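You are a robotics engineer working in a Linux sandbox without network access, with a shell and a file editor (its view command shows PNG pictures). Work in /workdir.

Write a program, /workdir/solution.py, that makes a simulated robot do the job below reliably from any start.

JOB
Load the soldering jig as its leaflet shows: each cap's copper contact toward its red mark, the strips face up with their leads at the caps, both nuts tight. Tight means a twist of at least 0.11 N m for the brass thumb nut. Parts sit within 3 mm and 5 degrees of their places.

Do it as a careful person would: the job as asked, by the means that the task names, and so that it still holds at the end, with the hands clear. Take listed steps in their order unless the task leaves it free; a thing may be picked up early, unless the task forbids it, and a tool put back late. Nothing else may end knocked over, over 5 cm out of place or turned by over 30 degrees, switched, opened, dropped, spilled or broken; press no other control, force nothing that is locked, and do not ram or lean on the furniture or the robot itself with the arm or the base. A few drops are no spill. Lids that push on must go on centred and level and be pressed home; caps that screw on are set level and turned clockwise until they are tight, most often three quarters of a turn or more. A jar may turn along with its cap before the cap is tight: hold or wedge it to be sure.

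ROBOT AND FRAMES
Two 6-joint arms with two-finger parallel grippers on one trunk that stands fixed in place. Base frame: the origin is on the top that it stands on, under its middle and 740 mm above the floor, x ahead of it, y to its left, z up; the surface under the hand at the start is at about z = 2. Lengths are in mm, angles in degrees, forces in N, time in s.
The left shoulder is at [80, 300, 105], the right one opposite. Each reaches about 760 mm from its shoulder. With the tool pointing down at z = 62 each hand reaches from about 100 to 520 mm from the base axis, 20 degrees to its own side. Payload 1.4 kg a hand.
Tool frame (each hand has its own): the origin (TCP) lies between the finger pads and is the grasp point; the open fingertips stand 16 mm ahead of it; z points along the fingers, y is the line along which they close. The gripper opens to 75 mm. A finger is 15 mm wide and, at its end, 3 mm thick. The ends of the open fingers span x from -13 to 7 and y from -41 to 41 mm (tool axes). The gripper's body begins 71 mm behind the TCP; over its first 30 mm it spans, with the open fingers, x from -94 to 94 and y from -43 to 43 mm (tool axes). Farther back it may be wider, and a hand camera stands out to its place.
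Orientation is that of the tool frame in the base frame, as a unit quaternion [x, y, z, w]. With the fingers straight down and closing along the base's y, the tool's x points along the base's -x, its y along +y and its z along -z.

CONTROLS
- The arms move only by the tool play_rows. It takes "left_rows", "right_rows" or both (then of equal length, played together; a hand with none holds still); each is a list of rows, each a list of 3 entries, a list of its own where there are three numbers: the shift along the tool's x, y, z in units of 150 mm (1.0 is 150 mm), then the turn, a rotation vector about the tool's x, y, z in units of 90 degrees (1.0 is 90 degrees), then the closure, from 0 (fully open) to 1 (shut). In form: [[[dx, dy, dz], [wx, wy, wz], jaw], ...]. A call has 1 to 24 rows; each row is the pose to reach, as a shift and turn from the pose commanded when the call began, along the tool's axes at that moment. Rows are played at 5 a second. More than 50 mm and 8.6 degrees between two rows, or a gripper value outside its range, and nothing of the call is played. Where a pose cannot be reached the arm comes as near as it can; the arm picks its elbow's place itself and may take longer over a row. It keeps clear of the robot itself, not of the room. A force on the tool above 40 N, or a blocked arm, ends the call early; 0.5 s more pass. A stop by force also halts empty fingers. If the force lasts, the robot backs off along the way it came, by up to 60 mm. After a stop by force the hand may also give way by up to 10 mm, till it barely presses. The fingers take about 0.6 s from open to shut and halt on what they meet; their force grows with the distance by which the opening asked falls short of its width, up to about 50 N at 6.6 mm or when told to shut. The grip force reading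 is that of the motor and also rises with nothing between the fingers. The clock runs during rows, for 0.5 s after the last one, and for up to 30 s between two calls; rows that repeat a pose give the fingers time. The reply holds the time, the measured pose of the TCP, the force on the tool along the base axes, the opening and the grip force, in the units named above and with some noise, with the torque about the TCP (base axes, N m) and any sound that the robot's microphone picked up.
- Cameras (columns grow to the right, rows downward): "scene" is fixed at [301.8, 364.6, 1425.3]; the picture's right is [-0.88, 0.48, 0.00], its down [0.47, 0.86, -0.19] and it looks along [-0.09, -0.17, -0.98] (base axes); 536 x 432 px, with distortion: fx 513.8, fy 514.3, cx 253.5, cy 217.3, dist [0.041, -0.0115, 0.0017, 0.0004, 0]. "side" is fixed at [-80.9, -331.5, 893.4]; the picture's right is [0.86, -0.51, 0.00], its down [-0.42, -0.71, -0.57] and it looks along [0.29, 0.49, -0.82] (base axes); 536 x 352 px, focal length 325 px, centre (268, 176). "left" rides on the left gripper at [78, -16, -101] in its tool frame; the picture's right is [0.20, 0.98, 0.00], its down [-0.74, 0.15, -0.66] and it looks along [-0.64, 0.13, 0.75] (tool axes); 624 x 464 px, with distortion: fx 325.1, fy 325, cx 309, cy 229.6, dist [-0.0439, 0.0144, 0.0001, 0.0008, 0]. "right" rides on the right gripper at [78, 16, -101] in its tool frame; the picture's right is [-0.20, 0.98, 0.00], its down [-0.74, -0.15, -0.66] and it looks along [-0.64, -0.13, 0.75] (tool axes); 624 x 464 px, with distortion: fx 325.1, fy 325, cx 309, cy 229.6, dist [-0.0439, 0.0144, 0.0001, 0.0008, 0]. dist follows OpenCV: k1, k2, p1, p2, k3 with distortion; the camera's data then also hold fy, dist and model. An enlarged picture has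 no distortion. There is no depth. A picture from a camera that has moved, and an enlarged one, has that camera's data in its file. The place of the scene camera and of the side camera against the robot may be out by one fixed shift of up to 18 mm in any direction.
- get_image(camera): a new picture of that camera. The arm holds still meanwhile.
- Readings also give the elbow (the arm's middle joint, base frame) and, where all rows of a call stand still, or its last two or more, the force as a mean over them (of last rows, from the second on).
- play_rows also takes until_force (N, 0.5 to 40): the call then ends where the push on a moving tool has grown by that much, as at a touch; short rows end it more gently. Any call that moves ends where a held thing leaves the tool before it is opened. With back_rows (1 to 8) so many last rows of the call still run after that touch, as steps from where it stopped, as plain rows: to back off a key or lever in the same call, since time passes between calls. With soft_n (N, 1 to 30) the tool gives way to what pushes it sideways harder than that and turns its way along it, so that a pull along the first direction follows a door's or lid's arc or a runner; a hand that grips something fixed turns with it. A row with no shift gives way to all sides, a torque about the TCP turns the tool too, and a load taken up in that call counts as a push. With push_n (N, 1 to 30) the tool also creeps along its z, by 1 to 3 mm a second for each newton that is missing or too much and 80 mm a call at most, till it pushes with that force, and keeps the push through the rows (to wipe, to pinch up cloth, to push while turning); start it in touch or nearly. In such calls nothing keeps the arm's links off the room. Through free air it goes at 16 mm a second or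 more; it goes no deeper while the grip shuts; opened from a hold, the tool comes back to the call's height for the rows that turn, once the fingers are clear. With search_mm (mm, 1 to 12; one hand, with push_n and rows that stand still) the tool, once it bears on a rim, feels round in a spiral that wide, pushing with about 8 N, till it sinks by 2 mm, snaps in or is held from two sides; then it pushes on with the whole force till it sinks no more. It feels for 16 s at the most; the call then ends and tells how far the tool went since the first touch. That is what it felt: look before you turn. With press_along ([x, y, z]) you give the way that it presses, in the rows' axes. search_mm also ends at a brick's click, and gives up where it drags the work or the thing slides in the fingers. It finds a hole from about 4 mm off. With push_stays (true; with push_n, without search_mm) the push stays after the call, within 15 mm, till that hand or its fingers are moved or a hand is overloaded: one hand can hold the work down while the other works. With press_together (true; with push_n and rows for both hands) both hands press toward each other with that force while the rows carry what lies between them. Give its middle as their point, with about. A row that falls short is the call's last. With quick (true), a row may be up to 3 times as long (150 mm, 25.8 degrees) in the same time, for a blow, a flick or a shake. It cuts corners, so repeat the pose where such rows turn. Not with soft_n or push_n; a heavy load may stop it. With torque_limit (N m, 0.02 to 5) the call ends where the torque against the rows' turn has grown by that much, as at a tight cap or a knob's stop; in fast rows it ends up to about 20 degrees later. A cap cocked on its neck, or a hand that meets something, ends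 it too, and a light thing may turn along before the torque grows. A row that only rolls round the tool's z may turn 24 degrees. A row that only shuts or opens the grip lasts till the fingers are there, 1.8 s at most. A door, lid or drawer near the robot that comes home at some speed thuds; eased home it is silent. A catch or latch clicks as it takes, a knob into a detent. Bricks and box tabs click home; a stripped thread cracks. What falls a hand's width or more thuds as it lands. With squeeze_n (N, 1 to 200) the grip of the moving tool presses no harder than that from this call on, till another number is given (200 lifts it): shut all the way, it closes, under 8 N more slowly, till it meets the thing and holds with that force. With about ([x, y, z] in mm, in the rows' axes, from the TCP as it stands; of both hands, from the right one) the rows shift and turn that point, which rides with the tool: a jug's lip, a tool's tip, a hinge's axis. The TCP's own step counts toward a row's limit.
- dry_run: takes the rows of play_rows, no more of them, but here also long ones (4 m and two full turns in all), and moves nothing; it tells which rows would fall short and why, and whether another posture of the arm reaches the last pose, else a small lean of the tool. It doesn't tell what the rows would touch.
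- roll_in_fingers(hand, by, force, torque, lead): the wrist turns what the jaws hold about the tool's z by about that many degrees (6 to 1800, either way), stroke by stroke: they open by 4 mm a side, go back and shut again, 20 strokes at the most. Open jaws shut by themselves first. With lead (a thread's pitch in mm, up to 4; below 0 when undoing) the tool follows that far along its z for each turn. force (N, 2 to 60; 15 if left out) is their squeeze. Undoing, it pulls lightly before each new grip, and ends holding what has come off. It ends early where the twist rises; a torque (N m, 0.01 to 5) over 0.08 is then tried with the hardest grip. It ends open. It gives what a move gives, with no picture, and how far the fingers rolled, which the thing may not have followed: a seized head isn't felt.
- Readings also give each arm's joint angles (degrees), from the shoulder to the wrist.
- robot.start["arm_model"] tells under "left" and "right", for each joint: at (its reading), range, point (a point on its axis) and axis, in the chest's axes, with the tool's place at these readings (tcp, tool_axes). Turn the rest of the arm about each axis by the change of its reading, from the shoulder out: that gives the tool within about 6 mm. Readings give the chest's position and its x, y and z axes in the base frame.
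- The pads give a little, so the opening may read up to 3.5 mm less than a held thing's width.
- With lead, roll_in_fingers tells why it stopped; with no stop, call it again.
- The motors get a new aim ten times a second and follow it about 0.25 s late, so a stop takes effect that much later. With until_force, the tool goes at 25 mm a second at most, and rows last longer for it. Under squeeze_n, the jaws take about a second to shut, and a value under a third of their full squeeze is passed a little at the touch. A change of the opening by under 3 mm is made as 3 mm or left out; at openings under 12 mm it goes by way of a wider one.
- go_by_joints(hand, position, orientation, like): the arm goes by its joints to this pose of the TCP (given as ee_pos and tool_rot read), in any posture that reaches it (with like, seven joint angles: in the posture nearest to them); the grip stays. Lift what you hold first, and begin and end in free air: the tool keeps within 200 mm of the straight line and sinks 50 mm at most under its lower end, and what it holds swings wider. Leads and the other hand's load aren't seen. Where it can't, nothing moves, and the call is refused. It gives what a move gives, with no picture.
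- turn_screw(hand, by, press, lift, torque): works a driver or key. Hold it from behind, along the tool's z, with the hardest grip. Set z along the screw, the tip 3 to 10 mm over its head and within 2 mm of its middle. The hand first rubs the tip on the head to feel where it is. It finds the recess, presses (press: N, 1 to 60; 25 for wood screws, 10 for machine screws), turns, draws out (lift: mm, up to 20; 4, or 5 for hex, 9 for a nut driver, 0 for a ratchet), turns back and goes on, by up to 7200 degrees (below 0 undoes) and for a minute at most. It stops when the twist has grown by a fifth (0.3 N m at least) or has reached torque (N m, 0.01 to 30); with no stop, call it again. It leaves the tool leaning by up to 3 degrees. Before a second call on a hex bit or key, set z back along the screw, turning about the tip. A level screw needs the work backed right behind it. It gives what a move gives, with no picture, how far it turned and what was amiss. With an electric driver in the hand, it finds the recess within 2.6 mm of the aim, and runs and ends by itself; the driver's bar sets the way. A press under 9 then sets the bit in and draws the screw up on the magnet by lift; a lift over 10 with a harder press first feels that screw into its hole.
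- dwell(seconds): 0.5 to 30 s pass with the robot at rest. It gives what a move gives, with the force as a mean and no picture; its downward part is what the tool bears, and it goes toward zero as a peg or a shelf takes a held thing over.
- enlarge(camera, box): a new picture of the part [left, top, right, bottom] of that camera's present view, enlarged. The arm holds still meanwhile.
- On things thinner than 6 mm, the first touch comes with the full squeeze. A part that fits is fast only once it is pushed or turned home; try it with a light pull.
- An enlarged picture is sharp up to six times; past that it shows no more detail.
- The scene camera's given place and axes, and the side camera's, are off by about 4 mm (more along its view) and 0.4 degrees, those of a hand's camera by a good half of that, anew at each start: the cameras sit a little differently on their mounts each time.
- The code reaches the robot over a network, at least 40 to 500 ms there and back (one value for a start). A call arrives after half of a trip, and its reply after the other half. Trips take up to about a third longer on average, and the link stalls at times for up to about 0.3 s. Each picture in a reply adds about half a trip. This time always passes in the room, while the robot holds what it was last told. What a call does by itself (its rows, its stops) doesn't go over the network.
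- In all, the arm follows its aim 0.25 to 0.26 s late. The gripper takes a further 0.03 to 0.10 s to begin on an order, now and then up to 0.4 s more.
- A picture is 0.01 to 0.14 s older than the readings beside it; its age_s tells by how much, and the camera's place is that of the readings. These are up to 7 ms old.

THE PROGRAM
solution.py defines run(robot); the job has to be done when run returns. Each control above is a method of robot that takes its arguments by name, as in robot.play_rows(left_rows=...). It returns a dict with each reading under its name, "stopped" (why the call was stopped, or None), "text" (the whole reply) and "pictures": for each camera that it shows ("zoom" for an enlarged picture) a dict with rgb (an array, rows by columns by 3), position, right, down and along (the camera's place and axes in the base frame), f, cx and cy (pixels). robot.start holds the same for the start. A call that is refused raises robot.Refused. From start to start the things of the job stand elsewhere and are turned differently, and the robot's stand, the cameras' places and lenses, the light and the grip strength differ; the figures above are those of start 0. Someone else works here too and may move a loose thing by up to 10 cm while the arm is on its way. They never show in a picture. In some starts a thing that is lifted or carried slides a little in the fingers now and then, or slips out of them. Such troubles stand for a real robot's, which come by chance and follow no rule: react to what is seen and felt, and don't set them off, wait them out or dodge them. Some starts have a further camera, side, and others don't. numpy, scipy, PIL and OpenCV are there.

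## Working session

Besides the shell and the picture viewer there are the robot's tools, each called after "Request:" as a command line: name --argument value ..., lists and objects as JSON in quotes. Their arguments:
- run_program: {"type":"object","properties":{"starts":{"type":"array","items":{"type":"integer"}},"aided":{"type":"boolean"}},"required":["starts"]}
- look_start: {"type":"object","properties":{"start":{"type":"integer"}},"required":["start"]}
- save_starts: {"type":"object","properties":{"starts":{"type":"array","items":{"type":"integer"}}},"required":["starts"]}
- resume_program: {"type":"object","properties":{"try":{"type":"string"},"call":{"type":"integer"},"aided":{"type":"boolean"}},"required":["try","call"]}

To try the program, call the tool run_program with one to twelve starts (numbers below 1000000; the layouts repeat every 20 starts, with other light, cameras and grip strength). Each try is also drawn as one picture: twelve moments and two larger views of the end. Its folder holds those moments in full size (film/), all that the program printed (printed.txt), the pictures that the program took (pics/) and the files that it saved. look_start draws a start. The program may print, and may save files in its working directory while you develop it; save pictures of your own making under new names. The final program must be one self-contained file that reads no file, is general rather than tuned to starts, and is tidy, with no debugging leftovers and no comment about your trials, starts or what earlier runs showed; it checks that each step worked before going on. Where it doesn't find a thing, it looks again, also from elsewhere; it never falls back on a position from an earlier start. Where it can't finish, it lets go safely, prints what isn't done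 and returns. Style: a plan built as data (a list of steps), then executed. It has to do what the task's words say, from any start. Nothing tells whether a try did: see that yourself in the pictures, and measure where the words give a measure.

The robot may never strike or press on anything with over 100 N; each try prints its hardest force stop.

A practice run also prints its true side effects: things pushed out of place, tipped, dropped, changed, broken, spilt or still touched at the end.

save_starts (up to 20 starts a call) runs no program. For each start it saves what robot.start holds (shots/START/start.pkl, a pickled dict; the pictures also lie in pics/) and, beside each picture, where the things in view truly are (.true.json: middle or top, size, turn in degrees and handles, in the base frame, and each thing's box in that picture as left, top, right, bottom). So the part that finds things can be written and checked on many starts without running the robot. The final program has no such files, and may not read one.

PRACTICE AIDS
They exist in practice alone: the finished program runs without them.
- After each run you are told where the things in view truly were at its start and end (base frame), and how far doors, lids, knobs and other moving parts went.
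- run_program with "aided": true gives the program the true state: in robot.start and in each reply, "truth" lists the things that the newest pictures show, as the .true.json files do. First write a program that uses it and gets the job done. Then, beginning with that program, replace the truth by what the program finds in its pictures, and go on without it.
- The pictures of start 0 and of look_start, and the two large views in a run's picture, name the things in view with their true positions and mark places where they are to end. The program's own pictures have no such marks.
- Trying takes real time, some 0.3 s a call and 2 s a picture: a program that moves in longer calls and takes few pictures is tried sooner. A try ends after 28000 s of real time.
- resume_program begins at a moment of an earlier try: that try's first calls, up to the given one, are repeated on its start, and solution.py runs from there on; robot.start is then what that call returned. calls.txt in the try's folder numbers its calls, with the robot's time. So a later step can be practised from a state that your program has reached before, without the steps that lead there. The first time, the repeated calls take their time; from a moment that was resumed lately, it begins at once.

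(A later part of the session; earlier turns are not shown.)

```bash
cd /workdir && cat src/5_parts.py src/6_plan.py
```

```text
# ------------------------------------------------------------------------------- parts

@dataclass(eq=False)
class Grip:
    hand: np.ndarray        # in the part's frame
    width: float
    opening: float
    cost: float
    seats: bool = True      # whether the part can be seated when held like this
    grounded: bool = False  # whether the fingertips must touch what the part lies on

    def holds(self, arm):
        return abs(arm.width + 1 - self.width) < 3


def grips(tip, yaws, width, opening, pitches=(0, -15, 15, -30, 30), leans=(0,), cost=0, steepest=30):
    """Grips at one spot of a part; those that lean or pitch too steeply only move it aside."""
    found = []
    for lean, pitch, yaw in itertools.product(leans, pitches, yaws):
        rise = np.abs(np.sin(np.radians((pitch, lean)))) @ (4, .4 * opening)
        awkward = abs(pitch) / 10 + max(pitch - 10, 0) / 8 + abs(lean) / 3
        found.append(Grip(hand_pose(tip + rise * UP, yaw, pitch, lean), width, opening, cost + awkward,
                          not lean and abs(pitch) <= steepest))
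    return found


@dataclass(eq=False)
class Kind:
    name: str
    solids: list
    colour: str             # what it mostly shows from above, and how clearly at the least
    clear: float
    turns: range            # the yaws that differ in outline
    alike: tuple            # the yaws that make no difference at all
    seats: list             # in the jig's frame, in the order of loading
    entry: float            # how far above its seat it begins to engage
    grips: list
    squeeze: float
    spots: list             # where it may be put down for a new grip
    play: tuple             # how far from their places its corners may be seen, along x and y
    tip: float = 0          # how far it is tipped to enter a recess; 0 if it goes onto pins
    match: float = .55      # the share of its edges that must be found, and the least number
    edges: int = 25
    roll: np.ndarray = None     # if it lies the wrong way up: how it is put down, and what it then is
    becomes: "Kind" = None
    catches: list = ()          # or the grips with which the other hand takes it over

    @property
    def family(self):
        return self.becomes.family if self.becomes else self

    @property
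    def height(self):
        return max(s.z[1] for s in self.solids if s.sharp)

    @property
    def reach(self):
        return footprint(self.solids).max() / 2

    def corners(self, margin=0):
        x, y = footprint(self.solids) / 2 + margin
        return grid(span(x), span(y), (0, self.height))

    def lies_level(self, T):
        return np.ptp(apply(T, self.corners()[::2])[:, 2]) < 2.5

    def underside(self):
        """Points all over what the part shows from below, drawn in so that its sides may touch things."""
        half, middle = footprint(self.solids) / 2, (*self.solids[0].centre, 0)
        points = grid(*(np.linspace(*span(size - .5), int(size)) for size in half), [0])
        heights = levels([(self.solids, np.eye(4))], points + middle, -1)
        points = points * (*1 - 2.5 / half, 0) + middle
        points[:, 2] = heights - heights.min()
        return points[heights < self.height]

    def overlap(self, A, B):
        """Whether two such parts would lie on one another."""
        width = footprint(self.solids).min()
        end = np.r_[footprint(self.solids) - width, 0] / 2
        a, b = (apply(T, np.linspace(-end, end, 30))[:, :2] for T in (A, B))
        return norm(a[:, None] - b, axis=2).min() < width + 3


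CAP_PLAY = 3.5      # degrees that a cap may seem turned in its pocket
CAP_TURNING_GRIPS = grips((0, 0, 9), (0, 180), 26, 36)
BOARD_SPOTS = [(112, y, BOARD_TOP) for y in (-130, -78, -26, 26, 78, 130)]
MAT_SPOTS = [(x, y, MAT_TOP) for x in (20, 100, 180) for y in (-195, 195)]
ANY_YAW = tuple(range(0, 360, 18))
STEEP = (0, -15, 15, -30, 30, 45)
ANY_TILT = dict(pitches=STEEP, leans=(0, -9, 9))

CAPS = Kind(
    "cap", CAP, "blue", clear=.1, turns=range(1), alike=(0,),
    seats=[flat(0, y, BOARD_TOP) for y in LANES[::-1]], entry=2.4, play=(1.6, 1.6), tip=8, squeeze=30,
    grips=(grips((0, 0, 6.2), (90, -90), 12.6, 24, steepest=15, **ANY_TILT)
           + grips((0, 0, 6.2), (0, 180), 26, 37, cost=.5, steepest=15, **ANY_TILT)),
    spots=[flat(*spot, yaw) for spot in BOARD_SPOTS[2:] for yaw in range(0, 360, 45)])
PLATES = Kind(
    "keeper plate", PLATE, "steel", clear=.2, turns=range(0, 360, 4), alike=(0,),
    seats=[flat(z=17.5)], entry=PIN_TOP - 17.5, play=(2.3, 2.3), squeeze=45, match=.62,
    grips=(grips((-29.2, 0, 6), (0, 180), 59.2, 73, steepest=15)
           + grips((-29.2, 0, 6), (90, -90), 10, 24, cost=2, steepest=-1, **ANY_TILT)),
    spots=[flat(119, 0, BOARD_TOP), *(flat(x, 215, MAT_TOP, yaw) for x in (105, 45) for yaw in (90, -90))])
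STRIPS = Kind(
    "strip", STRIP, "white", clear=.25, turns=range(0, 180, 3), alike=(0,), match=.65,
    seats=[flat(105, y, RAIL_TOP) for y in LANES], entry=2, play=(1.7, 1.3), tip=14, squeeze=22,
    grips=([grip for x, cost in ((-18, 0), (8, 1), (-32, 1))
            for grip in grips((x, 0, -3.5), (0, 180), 10.4, 21, (0, -15, 15, 30), cost=cost)]
           + [Grip(hand_pose((x, 0, 1), yaw), 10.4, opening, 26 - opening, seats=False, grounded=True)
              for x in (-18, 8, -40, 30) for yaw in (0, 180) for opening in (19, 15)]),
    spots=[flat(105, y, 27) for y in (-78, -26)])
BARS = Kind(
    "pressure bar", BAR, "yellow", clear=.15, turns=range(0, 180, 2), alike=(0, 180),
    seats=[flat(STUD_X, 0, 26.6)], entry=STUD_TOP - 26.6, play=(2.5, 2.5), squeeze=45, match=.45,
    grips=([grip for z, opening, cost in ((4, 24, 0), (6, 19, 1.5), (8, 17.5, 3))
            for grip in grips((0, 0, z), (90,), 14, opening, cost=cost)]
           + [grip for y in (-70, 70, -100, 100)
              for grip in grips((0, y, 3), (90,), 14, 24, leans=(0, -9, 9), cost=abs(y) / 18, steepest=-1)]),
    spots=[flat(105, -195, MAT_TOP, 90), flat(-80, -60, MAT_TOP), flat(112, 0, 27.3)])
NUTS = Kind(
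    "nut", NUT, "brass", clear=.2, turns=range(1), alike=ANY_YAW,
    seats=[flat(STUD_X, y, THREAD_TOP) for y in (STUD_Y, -STUD_Y)], entry=STUD_TOP - THREAD_TOP,
    play=(2, 2), squeeze=25, match=.33, edges=14,
    grips=(grips((0, 0, 3), (0,), 25.4, 38, steepest=0, **ANY_TILT)
           + grips((0, 0, 6), (0,), 25.4, 36, (-15, 30, 45), cost=1.5, steepest=0)
           + grips((0, 0, 6), (0,), 25.4, 31, cost=5, steepest=-1)),
    spots=[flat(*spot) for spot in BOARD_SPOTS + MAT_SPOTS])
KINDS = (CAPS, PLATES, STRIPS, BARS, NUTS)


def rolling_grips(tip):
    return grips(tip, (180,), 25.4, 38, (-36,), steepest=45) + grips(tip, (0,), 25.4, 38, (42,), steepest=45)


def rolled(before, after, angle=80):
    """Part of a quarter turn about a point that lies at these heights; the part falls the rest."""
    return pose(after * UP, (0, angle, 0)) @ flat(z=-before)


# A nut that has fallen may lie on its rim or upside down. One or two rolls set it right.
OPEN_SPOTS = MAT_SPOTS + [(170, -300, MAT_TOP), *itertools.product((20, 100, 180), (290, 360), [MAT_TOP])]
NUTS_ON_RIM = replace(
    NUTS, name="nut on its rim", solids=NUT_ON_RIM, match=.45, turns=range(0, 180, 10),
    alike=(0,), squeeze=45, roll=rolled(12.7, 9.5), becomes=NUTS,
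    grips=(rolling_grips((3, 0, 5.5))
           + grips((0, 0, 5), (0, 180), 25.4, 38, steepest=-1, **ANY_TILT)
           + grips((0, 0, 5), (90, -90), 12, 30, cost=2, steepest=-1, **ANY_TILT)),
    spots=[flat(*spot, yaw) for spot in OPEN_SPOTS for yaw in range(0, 360, 30)])
UPTURNED_NUTS = replace(
    NUTS, name="upturned nut", solids=UPTURNED_NUT, squeeze=45, roll=rolled(4.5, 13.3), becomes=NUTS_ON_RIM,
    grips=(rolling_grips((3, 0, 2)) + grips((0, 0, 2), (0,), 25.4, 38, steepest=-1, **ANY_TILT)
           + grips((0, 0, 2), (0,), 25.4, 31, cost=5, steepest=-1)),
    spots=[flat(*spot) for spot in OPEN_SPOTS])

# A bar on its side is rolled as far as the hand can lean without touching the mat.
BARS_ON_SIDE = replace(
    BARS, name="pressure bar on its side", solids=BAR[:1], roll=rolled(7, 9.9, 50), becomes=BARS,
    grips=grips((0, 0, 9), (90, -90), 14, 21, (0,)) + [replace(grip, seats=False) for grip in BARS.grips],
    spots=BARS.spots + [flat(x, y, MAT_TOP, yaw) for x in (40, 120) for y, yaw in ((260, 90), (320, 0))])

# An upturned cap, plate or strip is passed to the other hand, which takes it from the opposite side.
UPTURNED_CAPS = replace(
    CAPS, name="upturned cap", solids=UPTURNED_CAP, alike=ANY_YAW, becomes=CAPS,
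    grips=grips((0, 0, 5), (0,), 41.8, 56), catches=grips((0, 0, -4), (90, -90), 41.8, 68, (0,)),
    spots=[flat(*spot, yaw) for spot in BOARD_SPOTS for yaw in range(0, 360, 45)])
UPTURNED_PLATES = replace(
    PLATES, name="upturned keeper plate", solids=UPTURNED_PLATE, becomes=PLATES,
    grips=[grip for y in span(26) for grip in grips((0, y, 16), (0, 180), 19, 48, STEEP, steepest=45)],
    catches=grips((-29.2, 0, 9), (90, -90), 10, 40))
UPTURNED_STRIPS = replace(
    STRIPS, name="upturned strip", solids=UPTURNED_STRIP, colour="backing", becomes=STRIPS,
    turns=range(90, 270, 3),        # having rolled over, it still has its leads toward the caps
    grips=[replace(grip, seats=True) for grip in STRIPS.grips if grip.hand[0, 3] < 0],
    catches=grips((-18, 0, -6), (0, 180), 10.4, 30, (0,)))
OTHER_LOOK = {NUTS: NUTS_ON_RIM, STRIPS: UPTURNED_STRIPS}
OVERTURNED = {kind.family: kind for kind in (UPTURNED_CAPS, UPTURNED_PLATES, BARS_ON_SIDE, UPTURNED_NUTS)}


@dataclass(eq=False)
class Part:
    kind: Kind
    pose: np.ndarray
    seat: int = None        # which seat it is in, if any


# What tells a part's ends apart (copper contact, solder pads, collar): the points where it
# shows, the solids that may hide it, and a vote from the colours seen there.
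MARKS = {
    CAPS: (grid((-13.5, -10.5), (-4.5, -1.5, 1.5, 4.5), [4.25]), CAP[2:3],
           lambda red, green, blue: np.mean(red > blue - .1) - .4),
    STRIPS: (grid(np.arange(-73, -62, .7), np.arange(-3.5, 3.6, .7), [2]), [],
             lambda red, green, blue: min(np.ptp(np.percentile(green, (5, 80))), .4) - .2),
    NUTS_ON_RIM: (grid((6, 7, 8), (-2, 0, 2), [18.3]), NUT_ON_RIM,
                  lambda red, green, blue: np.mean(red > green + .05) - .4)}


def faces_backward(pictures, kind, T):
    """Whether a part's mark shows at the other end than T says."""
    (points, hiding, vote), votes = MARKS[kind], 0
    for picture, sign in itertools.product(pictures, (1, -1)):
        world = apply(T, points * (sign, sign, 1))
        seen = picture.shows(world) & (first_hits([(hiding, T)], picture.eye, world - picture.eye)[1] > 1)
        if seen.mean() > .45:
            votes += sign * vote(*picture.colours(world[seen]).T)
    note("      votes", kind.name, votes, level=2 if kind is NUTS_ON_RIM else 3)  #DBG
    return votes < -.1


def overturned(picture, kind, T):
    """Whether a part shows a wrong face: a nut its collar, a bar no holes, a cap or plate its plain back."""
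    def contrast(points, cut):
        points = points + kind.solids[kind.family is NUTS].z[1] * UP
        return np.ptp(np.percentile(picture.colours(apply(T, points)).mean(1), (cut, 100 - cut)))

    if kind.family is BARS:
        return not shifts_of_holes(picture, T)
    if kind.family is NUTS:
        note("      collar", contrast(rings(4.6, 5.3, 6, 6.7), 5), contrast(rings(8.5, 9.5), 5), level=2)  #DBG
        return contrast(rings(4.6, 5.3, 6, 6.7), 5) > 2 * contrast(rings(8.5, 9.5), 5) + .1
    if kind.family is CAPS:
        note("      plain", contrast(rings(8, 11, 14, 17), 10), level=2)  #DBG
        return contrast(rings(8, 11, 14, 17), 10) < .4
    if kind.family is PLATES: note("      plain", contrast(grid([kind.solids[1].centre[0]], range(-60, 61, 3), [0]), 15), level=2)  #DBG
    handle_line = grid([kind.solids[1].centre[0]], range(-60, 61, 3), [0])
    return kind.family is PLATES and contrast(handle_line, 15) < .5


def shows_brass(picture, kind, T, others):
    """Whether a nut at T has its colour wherever it is neither hidden nor before the yellow bar."""
    solids, T = (WHEEL, T @ WHEEL_ON_RIM) if kind is NUTS_ON_RIM else (kind.solids, T)
    points = apply(T, np.mean(solids[0].z) * UP) + rings(*range(5, 14)) @ picture.pose[:3, :3].T
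    names = np.array([s.colour for body, _ in others for s in body] + ["ground"])
    behind, far = first_hits(others, picture.eye, points - picture.eye)
    near = first_hits([(solids, T)], picture.eye, points - picture.eye)[1]
    _, green, blue = picture.colours(points)[(near < far) & (names[behind] != "yellow")].T
    note("      brass", len(green), np.mean(green > blue + .5) if len(green) else 0, level=2)  #DBG
    return len(green) > 30 and np.mean(green > blue + .5) > .7


def shifts_of_holes(picture, T):
    """How far along a bar at T its holes show as gaps in the yellow; the arm may hide either one."""
    shifts, found = grid(np.arange(-4, 4.1, .4), np.arange(-20, 20.1, .25), [0]), []
    yellow = picture.rgb[..., 0].astype(np.float32) - picture.rgb[..., 2]
    for hole in BAR[1:]:
        points = apply(T, shifts[:, None] + (*hole.centre, hole.z[0]) + rings(2.9, 4.3))
        inner, outer = np.split(picture.sample(yellow, picture.project(points)), 2, axis=1)
        scores = (outer - inner).mean(1) - outer.std(1)
        if scores.max() > 12:
            found.append(shifts[scores.argmax(), 1])
    note("    holes", found)  #DBG
    return found


def measure(pictures, part, spread, others, search=0, turns=(0,), pivot=None):
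    """Fit a part, turning it end for end where its marks say so."""
    kind = part.kind
    if kind is NUTS_ON_RIM:
        fit = locate(pictures, WHEEL, part.pose @ WHEEL_ON_RIM, spread, others, search, turns, part.pose)
        return replace(fit, pose=fit.pose @ inv(WHEEL_ON_RIM))
    solids = HELD_NUT if kind is NUTS and pivot is not None else kind.solids
    fit = locate(pictures, solids, part.pose, spread, others, search, turns, pivot)
    slid = slid_to_ends(pictures[0], solids, fit.pose, others) if kind is STRIPS else fit.pose
    if norm((slid - fit.pose)[:3, 3]) > 2.2:
        note("      slid", (inv(fit.pose) @ slid)[:3, 3], fit.share, level=2)  #DBG
        fit = max(fit, locate(pictures, solids, slid, spread, others, pivot=pivot), key=Fit.score)
    if kind in (CAPS, STRIPS) and pivot is None and faces_backward(pictures, kind, fit.pose):
        fit = locate(pictures, kind.solids, fit.pose @ flat(yaw=180), spread, others)
    return fit


BERTH = 3       # kept from seated parts, unless that leaves no way to go on
LEVEL_SPREAD = (10, 10, 1.5, .5, .5, 10)    # of a loose part about the pose expected
LEANING_SPREAD = (10, 10, 3, 5, 5, 10)
TILTS = ((0, 0, 0), (14, 0, 0), (-14, 0, 0), (0, 14, 0), (0, -14, 0))


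class Bench:
    """What is known of the work place. The jig, as first seen, fixes the world frame."""
    AREA = ((-190, 480), (-520, 520))       # where parts may lie, in the jig's frame

    def __init__(self, robot):
< truncated lines 283-505 >
...f, kind, pictures, closer):
        """Add the parts of a kind that show in the pictures and are not yet known."""
        level, eye = RACK_TOP if kind.family is STRIPS else MAT_TOP, pictures[0].eye
        top = next(s.z[1] for s in kind.solids if s.colour == kind.colour)
        view = TopView(pictures, self.jig, self.AREA, level + top, 3 if kind.reach > 100 else 2)
        for score, T in view.find(kind.solids, (kind.colour,), kind.turns, len(kind.seats) + 7):
            drawn = first_hits([(LEAFLET_CORE, self.leaflet)], eye, (T[:3, 3] - eye)[None])[1] < 1
            if self.known(kind, T) or drawn or score < kind.clear or not self.missing(kind):
                continue
            seats = [Part(kind.family, self.jig @ kind.seats[i], i) for i in self.free_seats(kind.family)]
            part = next((p for p in seats if norm((p.pose - T)[:2, 3]) < 25 and self.in_seat(p)), None)
            self.parts += [part] if part else self.confirmed(kind, T, closer)
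        if kind in OTHER_LOOK and self.missing(kind):
            self.spot(OTHER_LOOK[kind], pictures, closer)
        if self.rack is None and self.loose(STRIPS):
            middle = np.median([p.pose[:2, 3] for p in self.loose(STRIPS)], 0)
            self.rack = flat(*middle, 0, np.median([yaw_of(p.pose) for p in self.loose(STRIPS)]))


# ---------------------------------------------------------------------------- planning

DETOUR_COST = 6             # of putting a part down for a new grip
DRAWN_BACK = flat(z=-60)    # a hand before it takes a part over, or after it has given one
SCREW_OPENING = 44


def beyond(a, b):
    """The signed distance from a corner, given how far a point lies beyond either of its sides."""
    return np.hypot(a.clip(0), b.clip(0)) + np.maximum(a, b).clip(max=0)


class Room:
    """Solids to keep clear of."""

    def __init__(self, bodies):
        solids = [(s, T @ flat(*s.centre, np.mean(s.z))) for solids, T in bodies for s in solids]
        self.frames = np.array([T for _, T in solids])
        self.halves = np.array([(*s.half, np.ptp(s.z) / 2) for s, _ in solids])
        self.radii = np.array([s.radius for s, _ in solids])
        extents = self.halves + np.outer(self.radii, (1, 1, 0))
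        self.tops = self.frames[:, 2, 3] + (abs(self.frames[:, 2, :3]) * extents).sum(1)

    def gap(self, cloud):
        """The least distance from balls (x, y, z, radius) to any solid or to the table."""
        near = self.tops > cloud[:, 2].min() - 30
        rows = inv(self.frames[near])[:, :3].transpose(1, 2, 0)
        along, across, level = abs(cloud[:, :3] @ rows[:, :3] + rows[:, 3:]) - self.halves[near].T[:, None]
        distance = beyond(beyond(along, across) - self.radii[near], level)
        return (np.minimum(distance.min(1), cloud[:, 2] - MAT_TOP) - cloud[:, 3]).min()


def skin(sections, spacing, radius):
    """Balls over the sides of a body that is given by the corners of its cross-sections."""
    balls = []
    for near, far in zip(sections, sections[1:]):
        step = spacing(near[0, 2])
        for corners in np.linspace(near, far, int(abs(far[0, 2] - near[0, 2]) / step) + 2):
            for i, j in ((0, 1), (1, 3), (3, 2), (2, 0)):
                count = int(norm(corners[i] - corners[j]) / step) + 1
                balls += [(*p, radius(p[2])) for p in np.linspace(corners[i], corners[j], count, False)]
    return balls


@functools.cache
def hand_cloud(opening):
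    """The hand as balls; the farther from the fingertips, the more room they ask for."""
    camera = [(78, y, -117, 32) for y in (-16, 16)] + [(40, 0, -140, 25)]
    return np.array(camera + [
        ball for sections in (*gripper_corners(opening), section_corners(WRIST))
        for ball in skin(sections, lambda z: 6 + min(-z, 80) / 4, lambda z: np.interp(-z, (15, 85), (0, 7)))])


@functools.cache
def part_cloud(kind):
    corners = kind.corners(10 if kind.family is STRIPS else 0).reshape(4, 2, 3).transpose(1, 0, 2)
    return np.array(skin(corners, lambda z: 14, lambda z: 0))


def placed(T, cloud):
    return np.c_[apply(T, cloud[:, :3]), cloud[:, 3]]


def arm_cloud(arm, joints, opening, load=None):
    """The hand, the forearm and a load (kind, pose in the hand) as balls in the world."""
    hand, frames = arm.calibration.hand(joints), link_frames(arm.side, joints)
    elbow, wrist, roll = (frames[i][:3, 3] for i in (2, 3, 4))
    links = np.vstack([np.linspace(elbow, wrist, 6)[2:], [roll]])
    clouds = [placed(hand, hand_cloud(opening)), np.c_[links, np.full(len(links), 55)]]
    if load:
        clouds.append(placed(hand @ load[1], part_cloud(load[0])))
    return np.vstack(clouds)


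def strain(arm, hand, opening, room, above=24):
    """A cost that grows as the hand nears the arm's limits or other things, there and above."""
    joints = [arm.calibration.joints(raised(hand, height)) for height in (0, above)]
    margin = min(map(joint_margin, joints))
    if margin < 2:
        return np.inf
    gap = min(room.gap(arm_cloud(arm, q, opening)) for q in joints)
    return np.inf if gap < .2 else max(0, 12 - margin) / 4 + max(0, 3 - gap)


def tipped(kind, goal, lead, angle, back=0, above=0):
    """A part at its seat with the edge toward `lead` lowest, just clear of the floor."""
    rise = footprint(kind.solids)[1] / 2 * math.sin(math.radians(angle)) + .3
    turned = pose(goal[:3, 3] - back * lead + (rise + above) * UP, angle * np.cross(UP, lead))
    return turned @ flat(yaw=yaw_of(goal))


def best_tip(arm, kind, goal, grip, room):
    """The cost, lead and angle of the easiest way to tip a part toward one of the fingers."""
    across = unit((goal @ grip.hand)[:3, 1] * (1, 1, 0))
    return min(((strain(arm, tipped(kind, goal, lead, kind.tip * share, 1.8) @ grip.hand, grip.width, room, 8)
                 + 6 * (1 - share), lead, kind.tip * share)
                for lead in (across, -across) for share in (.3, .6, 1)), key=lambda way: way[0])


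@dataclass
class Move:
    """One carry of a part."""
    cost: float
    part: Part = None
    arm: Arm = None
    grip: Grip = None
    origin: np.ndarray = None
    goal: np.ndarray = None
    seat: int = None            # none if the part is only put down for a new grip
    hold: np.ndarray = None     # the part's pose in the hand, while it is held

    def hand_at(self, T):
        return T @ inv(self.hold)

    def check_grip(self):
        if not self.grip.holds(self.arm):
            raise Trouble(f"the fingers do not hold the {self.part.kind.name}")


def best_handover(bench, arms, giver, kind, grip):
    """The cost and the pose in the air at which an upturned part changes hands, and the second carry."""
    receiver, room, ways = next(arm for arm in arms if arm is not giver), bench.room(), []
    meetings = [pose((x, 0, 250), (-90 * SIDES[giver.side], 0, 0)) @ flat(yaw=spin)
                for x in (260, 330) for spin in range(0, 360, 30)]
    spots = [bench.jig @ T for T in kind.spots if bench.is_free(kind.becomes, bench.jig @ T)]
    for catch in kind.catches:
        taking = pose(kind.height * UP, (0, 180, 0)) @ catch.hand
        costs = [sum(strain(giver, T @ grip.hand @ back, grip.opening, room, 0)
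                     + strain(receiver, T @ taking @ back, catch.opening, room, 0)
                     for back in (np.eye(4), DRAWN_BACK)) for T in meetings]
        meeting = meetings[np.argmin(costs)]
        for spot in (raised(T, max(0, 2 - catch.hand[2, 3])) for T in spots):
            cost = catch.cost + min(costs) + strain(receiver, spot @ catch.hand, catch.opening, room)
            onward = Move(cost, None, receiver, catch, meeting @ taking @ inv(catch.hand), spot)
            ways.append((cost, meeting, onward))
    return min(ways, key=lambda way: way[0], default=(np.inf, None, None))


def best_move(bench, arms, kind, failures, in_the_way=()):
    """The cheapest carry of a part to its seat, or the first of two by way of a resting spot.

    A part that is in the way goes onto the mat, one that leans is first laid level, and one that
    lies the wrong way up is turned over. A part that lies on the seat goes before others; a way
    that has failed costs more.
    """
    seat = None if kind.becomes else min(bench.free_seats(kind), default=0)
    goal = bench.jig @ kind.seats[seat or 0]
    on_seat = [part for part in bench.loose(kind) if kind.overlap(part.pose, goal)]
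    first = in_the_way or (bench.loose(kind)[:1] if kind.becomes else on_seat)
    seat_room, spot_room = bench.room(*first), bench.room()
    spots = [bench.jig @ T for T in kind.spots if not in_the_way or T[2, 3] == MAT_TOP]
    ways = [(arm, grip) for arm in arms for grip in kind.grips]

    def blame(arm, hand):
        changes = (inv(T @ f.grip.hand) @ hand for f in failures if f.arm is arm
                   for T in ([f.origin, f.goal] if f.seat is None else [f.origin]))
        return sum(2 + 4 * math.exp(-norm(turn_of(T)) / 25) for T in changes if norm(T[:3, 3]) < 20)

    def easiest(arm, grip, places, room, above=24, roll=np.eye(4)):
        turned = (T @ flat(yaw=turn) @ roll for T in places for turn in kind.alike)
        return min(((strain(arm, T @ grip.hand, grip.opening, room, above) + blame(arm, T @ grip.hand), T)
                    for T in turned), key=lambda pair: pair[0], default=(np.inf, goal))

    @functools.cache
    def free(i, without=None):
        return bench.is_free(kind, spots[i], without)

    @functools.cache
    def seating(arm, grip):
        if not grip.seats:
            return np.inf, goal
        if kind.catches:
            return best_handover(bench, arms, arm, kind, grip)[:2]
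        if kind.becomes:
            places = [T for i, T in enumerate(spots) if free(i, first[0])]
            return easiest(arm, grip, places, seat_room, roll=kind.roll)
        cost, place = easiest(arm, grip, [goal], seat_room, max(24, kind.entry + 5))
        if kind.tip and cost < np.inf:
            cost += best_tip(arm, kind, goal, grip, seat_room)[0]
        return cost, place

    @functools.cache
    def onward(i):
        return min((grip.cost + seating(arm, grip)[0] + easiest(arm, grip, [spots[i]], spot_room)[0]
                    for arm, grip in ways if seating(arm, grip)[0] < np.inf), default=np.inf)

    takes, best = [], Move(np.inf)
    for part in first or bench.loose(kind):
        room, direct = bench.room(part), not in_the_way and (kind.becomes or kind.lies_level(part.pose))
        for arm, grip in ways:
            if grip.cost < best.cost:
                cost, origin = easiest(arm, grip, [part.pose], room)
                cost += grip.cost
                if kind.family is STRIPS and strain(arm, origin @ grip.hand, grip.width, room, 0) == np.inf:
                    continue        # the fingers would close on what lies under the strip
                takes.append(Move(cost, part, arm, grip, origin))
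                if direct and cost < best.cost and cost + seating(arm, grip)[0] < best.cost:
                    extra, place = seating(arm, grip)
                    best = Move(cost + extra, part, arm, grip, origin, place, seat)
    for take in sorted(takes, key=lambda move: move.cost):
        for i, spot in enumerate(spots):
            if (take.cost + DETOUR_COST < best.cost and norm((spot - take.origin)[:2, 3]) > 10
                    and free(i, take.part)):
                cost, place = easiest(take.arm, take.grip, [spot], spot_room)
                cost += take.cost + DETOUR_COST
                if cost < best.cost and cost + onward(i) < best.cost:
                    best = replace(take, cost=cost + onward(i), goal=place)
    return best if best.part else None


def best_turn(bench, arms, cap, seen):
    """The arm and grip that most easily turn a cap from how it is seen to how it belongs."""
    def cost(arm, grip):
        return grip.cost + sum(strain(arm, T @ grip.hand, grip.opening, room) for T in (seen, cap.pose))

    room = bench.room(cap)
    arm, grip = min(itertools.product(arms, CAP_TURNING_GRIPS), key=lambda way: cost(*way))
    if cost(arm, grip) == np.inf:
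        raise Trouble("neither hand can turn the cap back")
    return arm, grip


def screw_pose(nut, yaw):
    return hand_pose(nut.pose[:3, 3] + 4.5 * UP, yaw)


def best_stroke(bench, arms, nut):
    """The arm that turns a nut most easily, and the clockwise run of yaws that it goes through."""
    room, yaws = bench.room(nut), -7. * np.arange(74)
    costs = [[strain(arm, screw_pose(nut, yaw), SCREW_OPENING, room) for yaw in yaws] for arm in arms]
    for count in (22, 14, 7):
        runs = np.lib.stride_tricks.sliding_window_view(costs, count, axis=1).sum(2)
        if runs.min() < np.inf:
            arm, first = np.unravel_index(runs.argmin(), runs.shape)
            return arms[arm], yaws[first:first + count]
    raise Trouble("neither hand can turn the nut")


def hand_at_rest(side, azimuth, radius, height, yaw=0):
    return hand_pose(apply(flat(*shoulder(side)[:2], 0, azimuth), (radius, 0, height)), azimuth + yaw)


def crossings(side, start, goal, heights):
    """Poses to pass between two places: directly, drawn in, or by way of one near the shoulder."""
    def ends(height):
        return [raised(T, max(0, height - T[2, 3])) for T in (start, goal)]

    def drawn_in(T, radius):
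        outward = T[:2, 3] - shoulder(side)[:2]
        return flat(*unit(outward) * min(0, radius - norm(outward))) @ T

    yield from map(ends, heights)
    for radius, (first, last) in itertools.product((330, 240), map(ends, heights)):
        yield [first, drawn_in(first, radius), drawn_in(last, radius), last]
    for height, azimuth, radius, yaw in itertools.product(
            heights[-2:], range(-60, 61, 20), (200, 300), range(-90, 91, 45)):
        first, last = ends(height)
        yield [first, hand_at_rest(side, azimuth, radius, height, yaw), last]


def route_to(arm, goal, room, opening, load=None, heights=(45, 65, 85, 110, 140)):
    """Joint readings that lead up, across and down to a pose, as low and direct as is clear."""
    def within_limits(T):
        return np.clip(arm.calibration.joints(arm.within_reach(T)), JOINT_LOW + 1, JOINT_HIGH - 1)

    def gaps(route, load):
        return (room.gap(arm_cloud(arm, joints, opening, load)) for a, b in zip(route, route[1:])
                for joints in np.linspace(a, b, int(abs(b - a).max() / 4) + 2))

    best = least = min(1, room.gap(arm_cloud(arm, arm.joints, opening)) - 1)
    choice, end = None, within_limits(goal)
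    for poses in crossings(arm.side, arm.hand, goal, heights):
        route = [within_limits(T) for T in poses]
        if all(gap > best for gap in gaps(route, load)) and min(gaps([route[-1], end], None)) > least:
            best, choice = min(gaps(route, load)), [*route, end]
        if best > 14:
            break
    note("    route", float(best), len(choice or ()), level=2)  #DBG
    if choice is None:
        raise NoWay(f"the {arm.side} arm has no clear way")
    return choice
```

```bash
cd /workdir && sed -n 280,510p src/5_parts.py
```

```text
    AREA = ((-190, 480), (-520, 520))       # where parts may lie, in the jig's frame

    def __init__(self, robot):
        self.robot, self.parts = robot, []
        self.jig = self.rack = self.leaflet = self.overview = self.earlier_tiles = None
        self.camera_error, self.berth = np.eye(4), BERTH

    def bodies(self, *without):
        rack = [] if self.rack is None else [(RACK, self.rack)]
        return [(JIG, self.jig), *rack, *((p.kind.solids, p.pose) for p in self.parts if p not in without)]

    def room(self, *without):
        """All that the arms must keep clear of, with a wider berth for parts in their seats."""
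        seated = [p for p in self.parts if p.seat is not None and p not in without]
        return Room([*self.bodies(*without, *seated), (LEAFLET, self.leaflet), (NEIGHBOURS, self.jig),
                     (ROBOT, np.eye(4)),
                     *(([s.padded(self.berth) for s in p.kind.solids], p.pose) for p in seated)])

    def landmarks(self):
        """The jig's model with the strips that lie in its slots, and the other bodies."""
        strips = self.seated(STRIPS)
        solids = [s.shifted(STRIPS.seats[p.seat][:3, 3]) for p in strips for s in STRIP]
        return JIG + solids, self.bodies(*strips)[1:]

    def loose(self, kind):
        return [p for p in self.parts if kind in (p.kind, p.kind.family) and p.seat is None]

    def seated(self, kind):
        return [p for p in self.parts if p.kind is kind and p.seat is not None]

    def on_jig(self, kinds):
        """The parts of these kinds that lie above the jig's board, in the order of loading."""
        above = [p for p in self.parts if p.pose[2, 3] > BOARD_TOP + 1]
        return [p for kind in kinds for p in above if p.kind.family is kind]

    def free_seats(self, kind):
        return sorted(set(range(len(kind.seats))) - {p.seat for p in self.seated(kind)})

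    def heights(self, points, without=None):
        return np.maximum(MAT_TOP, levels(self.bodies(without), points))

    def is_free(self, kind, T, without=None):
        """Whether nothing stands higher than a resting spot where the part would cover it."""
        x, y = footprint(kind.solids) / 2 + 4
        points = grid(*(np.linspace(-half, half, int(half / 2) + 2) for half in (x, y)), [0])
        if kind.solids[0].radius:
            points = points[norm(points, axis=1) <= x]
        return self.heights(apply(T, points), without).max() < T[2, 3] + .5

    def settled(self, kind, T):
        """The pose into which a part tips when it is laid level on what is under its place in T."""
        middle, half = kind.underside.mean(0), (footprint(kind.solids) / 2 + 20).astype(int)
        frame = flat(*apply(T, middle)[:2], 0, yaw_of(T))
        ground = self.heights(apply(frame, grid(*(range(-n, n) for n in half), [0]))).reshape(2 * half)
        tilt, steps = np.zeros(3), grid(range(-3, 4), range(-3, 4), [0]) * (*50 / half[::-1], 0)
        for scale in (*[1] * 11, .3, .1):
            tilts = tilt + scale * steps
            points = (kind.underside - middle) @ Rotation.from_rotvec(-tilts, degrees=True).as_matrix()
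            x, y = (points[..., :2] + half + .5).astype(int).transpose(2, 0, 1)
            heights = (ground[x, y] - points[..., 2]).max(1)
            tilt, height = tilts[heights.argmin()], heights.min()
        return frame @ pose(height * UP, tilt) @ pose(-middle)

    def scene(self, points=None):
        """A picture from the scene camera, enlarged around the points if there are any."""
        if points is None:
            picture = self.overview = Picture(self.robot.get_image(camera="scene")["pictures"]["scene"])
        else:
            box = self.overview.box_around(points)
            picture = Picture(self.robot.enlarge(camera="scene", box=box)["pictures"]["zoom"])
        picture.pose = self.camera_error @ picture.pose
        return picture

    def find_jig(self, hint=None):
        """Whether the scene camera makes out the jig where its own picture, or another one, suggests."""
        spread, overview = (20, 20, 20, .4, .4, 4), self.scene()
        search, turns = (50, range(-9, 10, 3)) if hint else (10, (0,))
        view = TopView([hint or overview], np.eye(4), ((50, 750), (-500, 700)), BOARD_TOP, 4)
        for _, guess in view.find(JIG, ("wood", "rail"), range(-45, 46, 3), 2):
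            fit = locate([overview], JIG, guess, spread, search=search, turns=turns)
            for _ in range(2):
                fit = best_lane([overview], JIG, fit, spread)
            close = self.scene(apply(fit.pose, [(x, y, 0) for x in (-50, 210) for y in span(170)]))
            fit = locate([close], JIG, fit.pose, spread)
            note("jig", guess[:3, 3], yaw_of(guess), fit.pose[:3, 3], turn_of(fit.pose), fit.share)  #DBG
            if fit.good():
                self.jig = flat(*fit.pose[:2, 3], 0, yaw_of(fit.pose))
                error = self.jig @ inv(fit.pose)
                self.camera_error, overview.pose = error @ self.camera_error, error @ overview.pose
                return True
        return False

    def find_leaflet(self):
        """Whether the stand's white front shows, by its lower and side borders."""
        def face(up, y):
            return up * LEAFLET_RIDGE / LEAFLET_HEIGHT, y, MAT_TOP + up

        half, picture = LEAFLET_WIDTH / 2, self.overview
        borders = [(face(up, s * (half - 5)), face(up, s * (half + 6)))
                   for up in range(20, 220, 14) for s in (1, -1)]
        borders += [(face(6, y), (-6, y, MAT_TOP)) for y in range(-195, 200, 26)]
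        places = grid(range(200, 400, 3), range(-200, 200, 4), [0])
        paper, best = likeness(picture.log - picture.cast, LOG_COLOURS["paper"]), .3
        for yaw in range(-10, 11, 2):
            points = apply(self.jig, places[:, None] + apply(flat(yaw=yaw), np.reshape(borders, (-1, 3))))
            seen = picture.sample(paper, picture.project(points))
            score = (seen[:, ::2] - seen[:, 1::2]).mean(1)
            if score.max() > best:
                best, self.leaflet = score.max(), self.jig @ flat(*places[score.argmax()], yaw)
        if self.leaflet is not None: note("leaflet", (inv(self.jig) @ self.leaflet)[:2, 3], yaw_of(self.leaflet), float(best))  #DBG
        return self.leaflet is not None

    def survey(self, kinds):
        """Find the loose parts of these kinds afresh, large ones first since small ones may lie on them.

        What is then still missing is looked for where the bench has changed.
        """
        (x0, x1), (y0, y1) = self.AREA
        xs, ys = np.linspace(x0, x1, 3), np.linspace(y0, y1, 5)
        tiles = [self.scene(apply(self.jig, [(x, y, 10) for x in xs[i:i + 2] for y in ys[j:j + 2]]))
                 for i in range(2) for j in range(4)]
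        nuts = self.loose(NUTS)     # hard to make out, so each is first looked for as it last lay
        self.parts = [p for p in self.parts if p.seat is not None or p.kind.family not in kinds]
        for nut in nuts:
            self.parts += self.confirmed(nut.kind, levelled(nut.pose), self.scene)
        for bar, tile in itertools.product(self.seated(BARS), tiles):       # its yellow passes for brass
            tile.cover(placed(bar.pose, part_cloud(BARS)))
        for kind in filter(self.missing, sorted(kinds, key=lambda kind: -kind.reach)):
            self.spot(kind, tiles, self.scene)
        for tile, before in zip(tiles, self.earlier_tiles or tiles):
            tile.cover_unchanged(before)
        for kind in filter(self.missing, kinds):
            self.spot(kind, tiles, self.scene)
        if not self.earlier_tiles or not any(map(self.missing, kinds)):
            self.earlier_tiles = tiles

    def sight_seated(self, part):
        """A picture from above of a part that was put into its seat, and its fit there."""
        kind, others, spread = part.kind, self.bodies(part), (3, 3, .3, .3, .3, 4)
        picture = self.scene(apply(part.pose, kind.corners(60)))
        jig = locate([picture], JIG, self.jig, (.5, .5, .01, .01, .01, .1), self.bodies()[1:])
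        picture.pose = self.jig @ inv(jig.pose) @ picture.pose
        fit = measure([picture], part, spread, others)
        if not fit.good(.6):
            turns = range(-40, 41, 8) if kind is CAPS else (-4, 0, 4)
            fit = max(fit, measure([picture], part, spread, others, 5, turns), key=Fit.score)
        note("  inspected", kind.name, part.seat, (inv(part.pose) @ fit.pose)[:3, 3], yaw_of(inv(part.pose) @ fit.pose), fit.share)  #DBG
        return picture, fit

    def recognised(self, picture, kind, fit, share, without=None):
        """Whether a fit is good enough; a nut's knurled outline is poor, so its colour counts too."""
        return (fit.good(share, kind.edges) and picture.shows(apply(fit.pose, kind.corners())).any()
                and (kind.family is not NUTS or shows_brass(picture, kind, fit.pose, self.bodies(without))))

    def in_seat(self, part):
        kind, (picture, fit) = part.kind, self.sight_seated(part)
        off, points = inv(part.pose) @ fit.pose, kind.corners() * (not kind.solids[0].radius)
        return (self.recognised(picture, kind, fit, min(.45, kind.match), part)
                and (abs(apply(off, points) - points)[:, :2] < kind.play).all()
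                and (kind is not CAPS or abs(yaw_of(off)) < CAP_PLAY))

    def inspect(self, kinds):
        """Forget the parts of these kinds that were seated but are not seen in their seats."""
        self.parts = [p for p in self.parts if p.seat is None or p.kind not in kinds or self.in_seat(p)]

    def known(self, kind, T):
        """Whether a part is known to lie at T; a strip's outline also fits when slid along itself."""
        def same(off):
            if kind.family is STRIPS:
                return (abs(off[:2, 3]) < (130, 6)).all() and abs(off[1, 0]) < .1
            return norm(off[:2, 3]) < 12

        return any(p.kind.family is kind.family and same(inv(p.pose) @ T) for p in self.parts)

    def missing(self, kind):
        return len(kind.seats) - sum(p.kind.family is kind.family for p in self.parts)

    def lowered(self, kind, T):
        """The pose T, moved up or down until the part just touches what is under it."""
        T = levelled(T) if kind.lies_level(T) else T
        points = apply(T, kind.underside)
        return raised(T, (self.heights(points) - points[:, 2]).max())

    def resting(self, picture, kind, T, search):
        """Fit a loose part near T, trying the ways in which it could rest there."""
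        def tried(start, search=5):
            level = kind.lies_level(start)
            fit = measure([picture], Part(kind, start), LEVEL_SPREAD if level else LEANING_SPREAD,
                          self.bodies(), search, turns)
            note("        tried", kind.name, (inv(self.jig) @ start)[:3, 3], tilt_of(start), "->", (inv(self.jig) @ fit.pose)[:3, 3], tilt_of(fit.pose), fit.share, fit.matched, level=3)  #DBG
            return replace(fit, pose=levelled(fit.pose)) if level else fit

        def merit(fit):
            return fit.share + .08 * kind.lies_level(fit.pose)

        turns = range(0, 360, 15) if kind is CAPS else (-12, 0, 12) if kind is NUTS_ON_RIM else (0,)
        if kind is STRIPS and self.rack is None:
            return tried(flat(*T[:2, 3], RACK_TOP, yaw_of(T)), search)
        first = tried(self.settled(kind, T), search)
        best = tried(self.settled(kind, first.pose))
        if abs(best.pose - first.pose)[2, 3] < 1.5:
            best = max(best, first, key=merit)
        for _ in range(3 if kind.family in (CAPS, PLATES) else 0):
            if merit(best) < .95:
                starts = [levelled(best.pose), *(best.pose @ pose(turn=turn) for turn in TILTS)]
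                best = max((tried(self.lowered(kind, start)) for start in starts), key=merit)
                best = tried(self.lowered(kind, best.pose))
        return best if tilt_of(best.pose) < 45 else Fit(T)

    def confirmed(self, kind, T, closer):
        """The further loose part that a closer look shows near T, as a list of one or none."""
        search = 25 if kind is BARS else 14
        picture = closer(apply(self.settled(kind, T), kind.corners(search + 6)))
        for way_up in [kind, OVERTURNED[kind]] if kind in OVERTURNED else [kind]:
            fit = self.resting(picture, way_up, T @ flat(yaw=180 * (way_up is not kind)), search)
            if kind is BARS:
                fit.pose = slid_to_ends(picture, BAR, fit.pose, self.bodies())
            note("  spotted", way_up.name, fit.share, fit.matched, (inv(self.jig) @ fit.pose)[:3, 3], yaw_of(fit.pose), tilt_of(fit.pose), dev_truth(kind.family, fit.pose))  #DBG
            if self.recognised(picture, way_up, fit, way_up.match) and (
                    kind.becomes or overturned(picture, way_up, fit.pose) == (way_up is not kind)):
                backward = kind is NUTS_ON_RIM and faces_backward([picture], kind, fit.pose)
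                part = Part(way_up, fit.pose @ flat(yaw=180 * backward))
                return [] if self.known(kind, part.pose) else [part]
        return []

    def spot(self, kind, pictures, closer):
        """Add the parts of a kind that show in the pictures and are not yet known."""
        level, eye = RACK_TOP if kind.family is STRIPS else MAT_TOP, pictures[0].eye
        top = next(s.z[1] for s in kind.solids if s.colour == kind.colour)
        view = TopView(pictures, self.jig, self.AREA, level + top, 3 if kind.reach > 100 else 2)
        for score, T in view.find(kind.solids, (kind.colour,), kind.turns, len(kind.seats) + 7):
```

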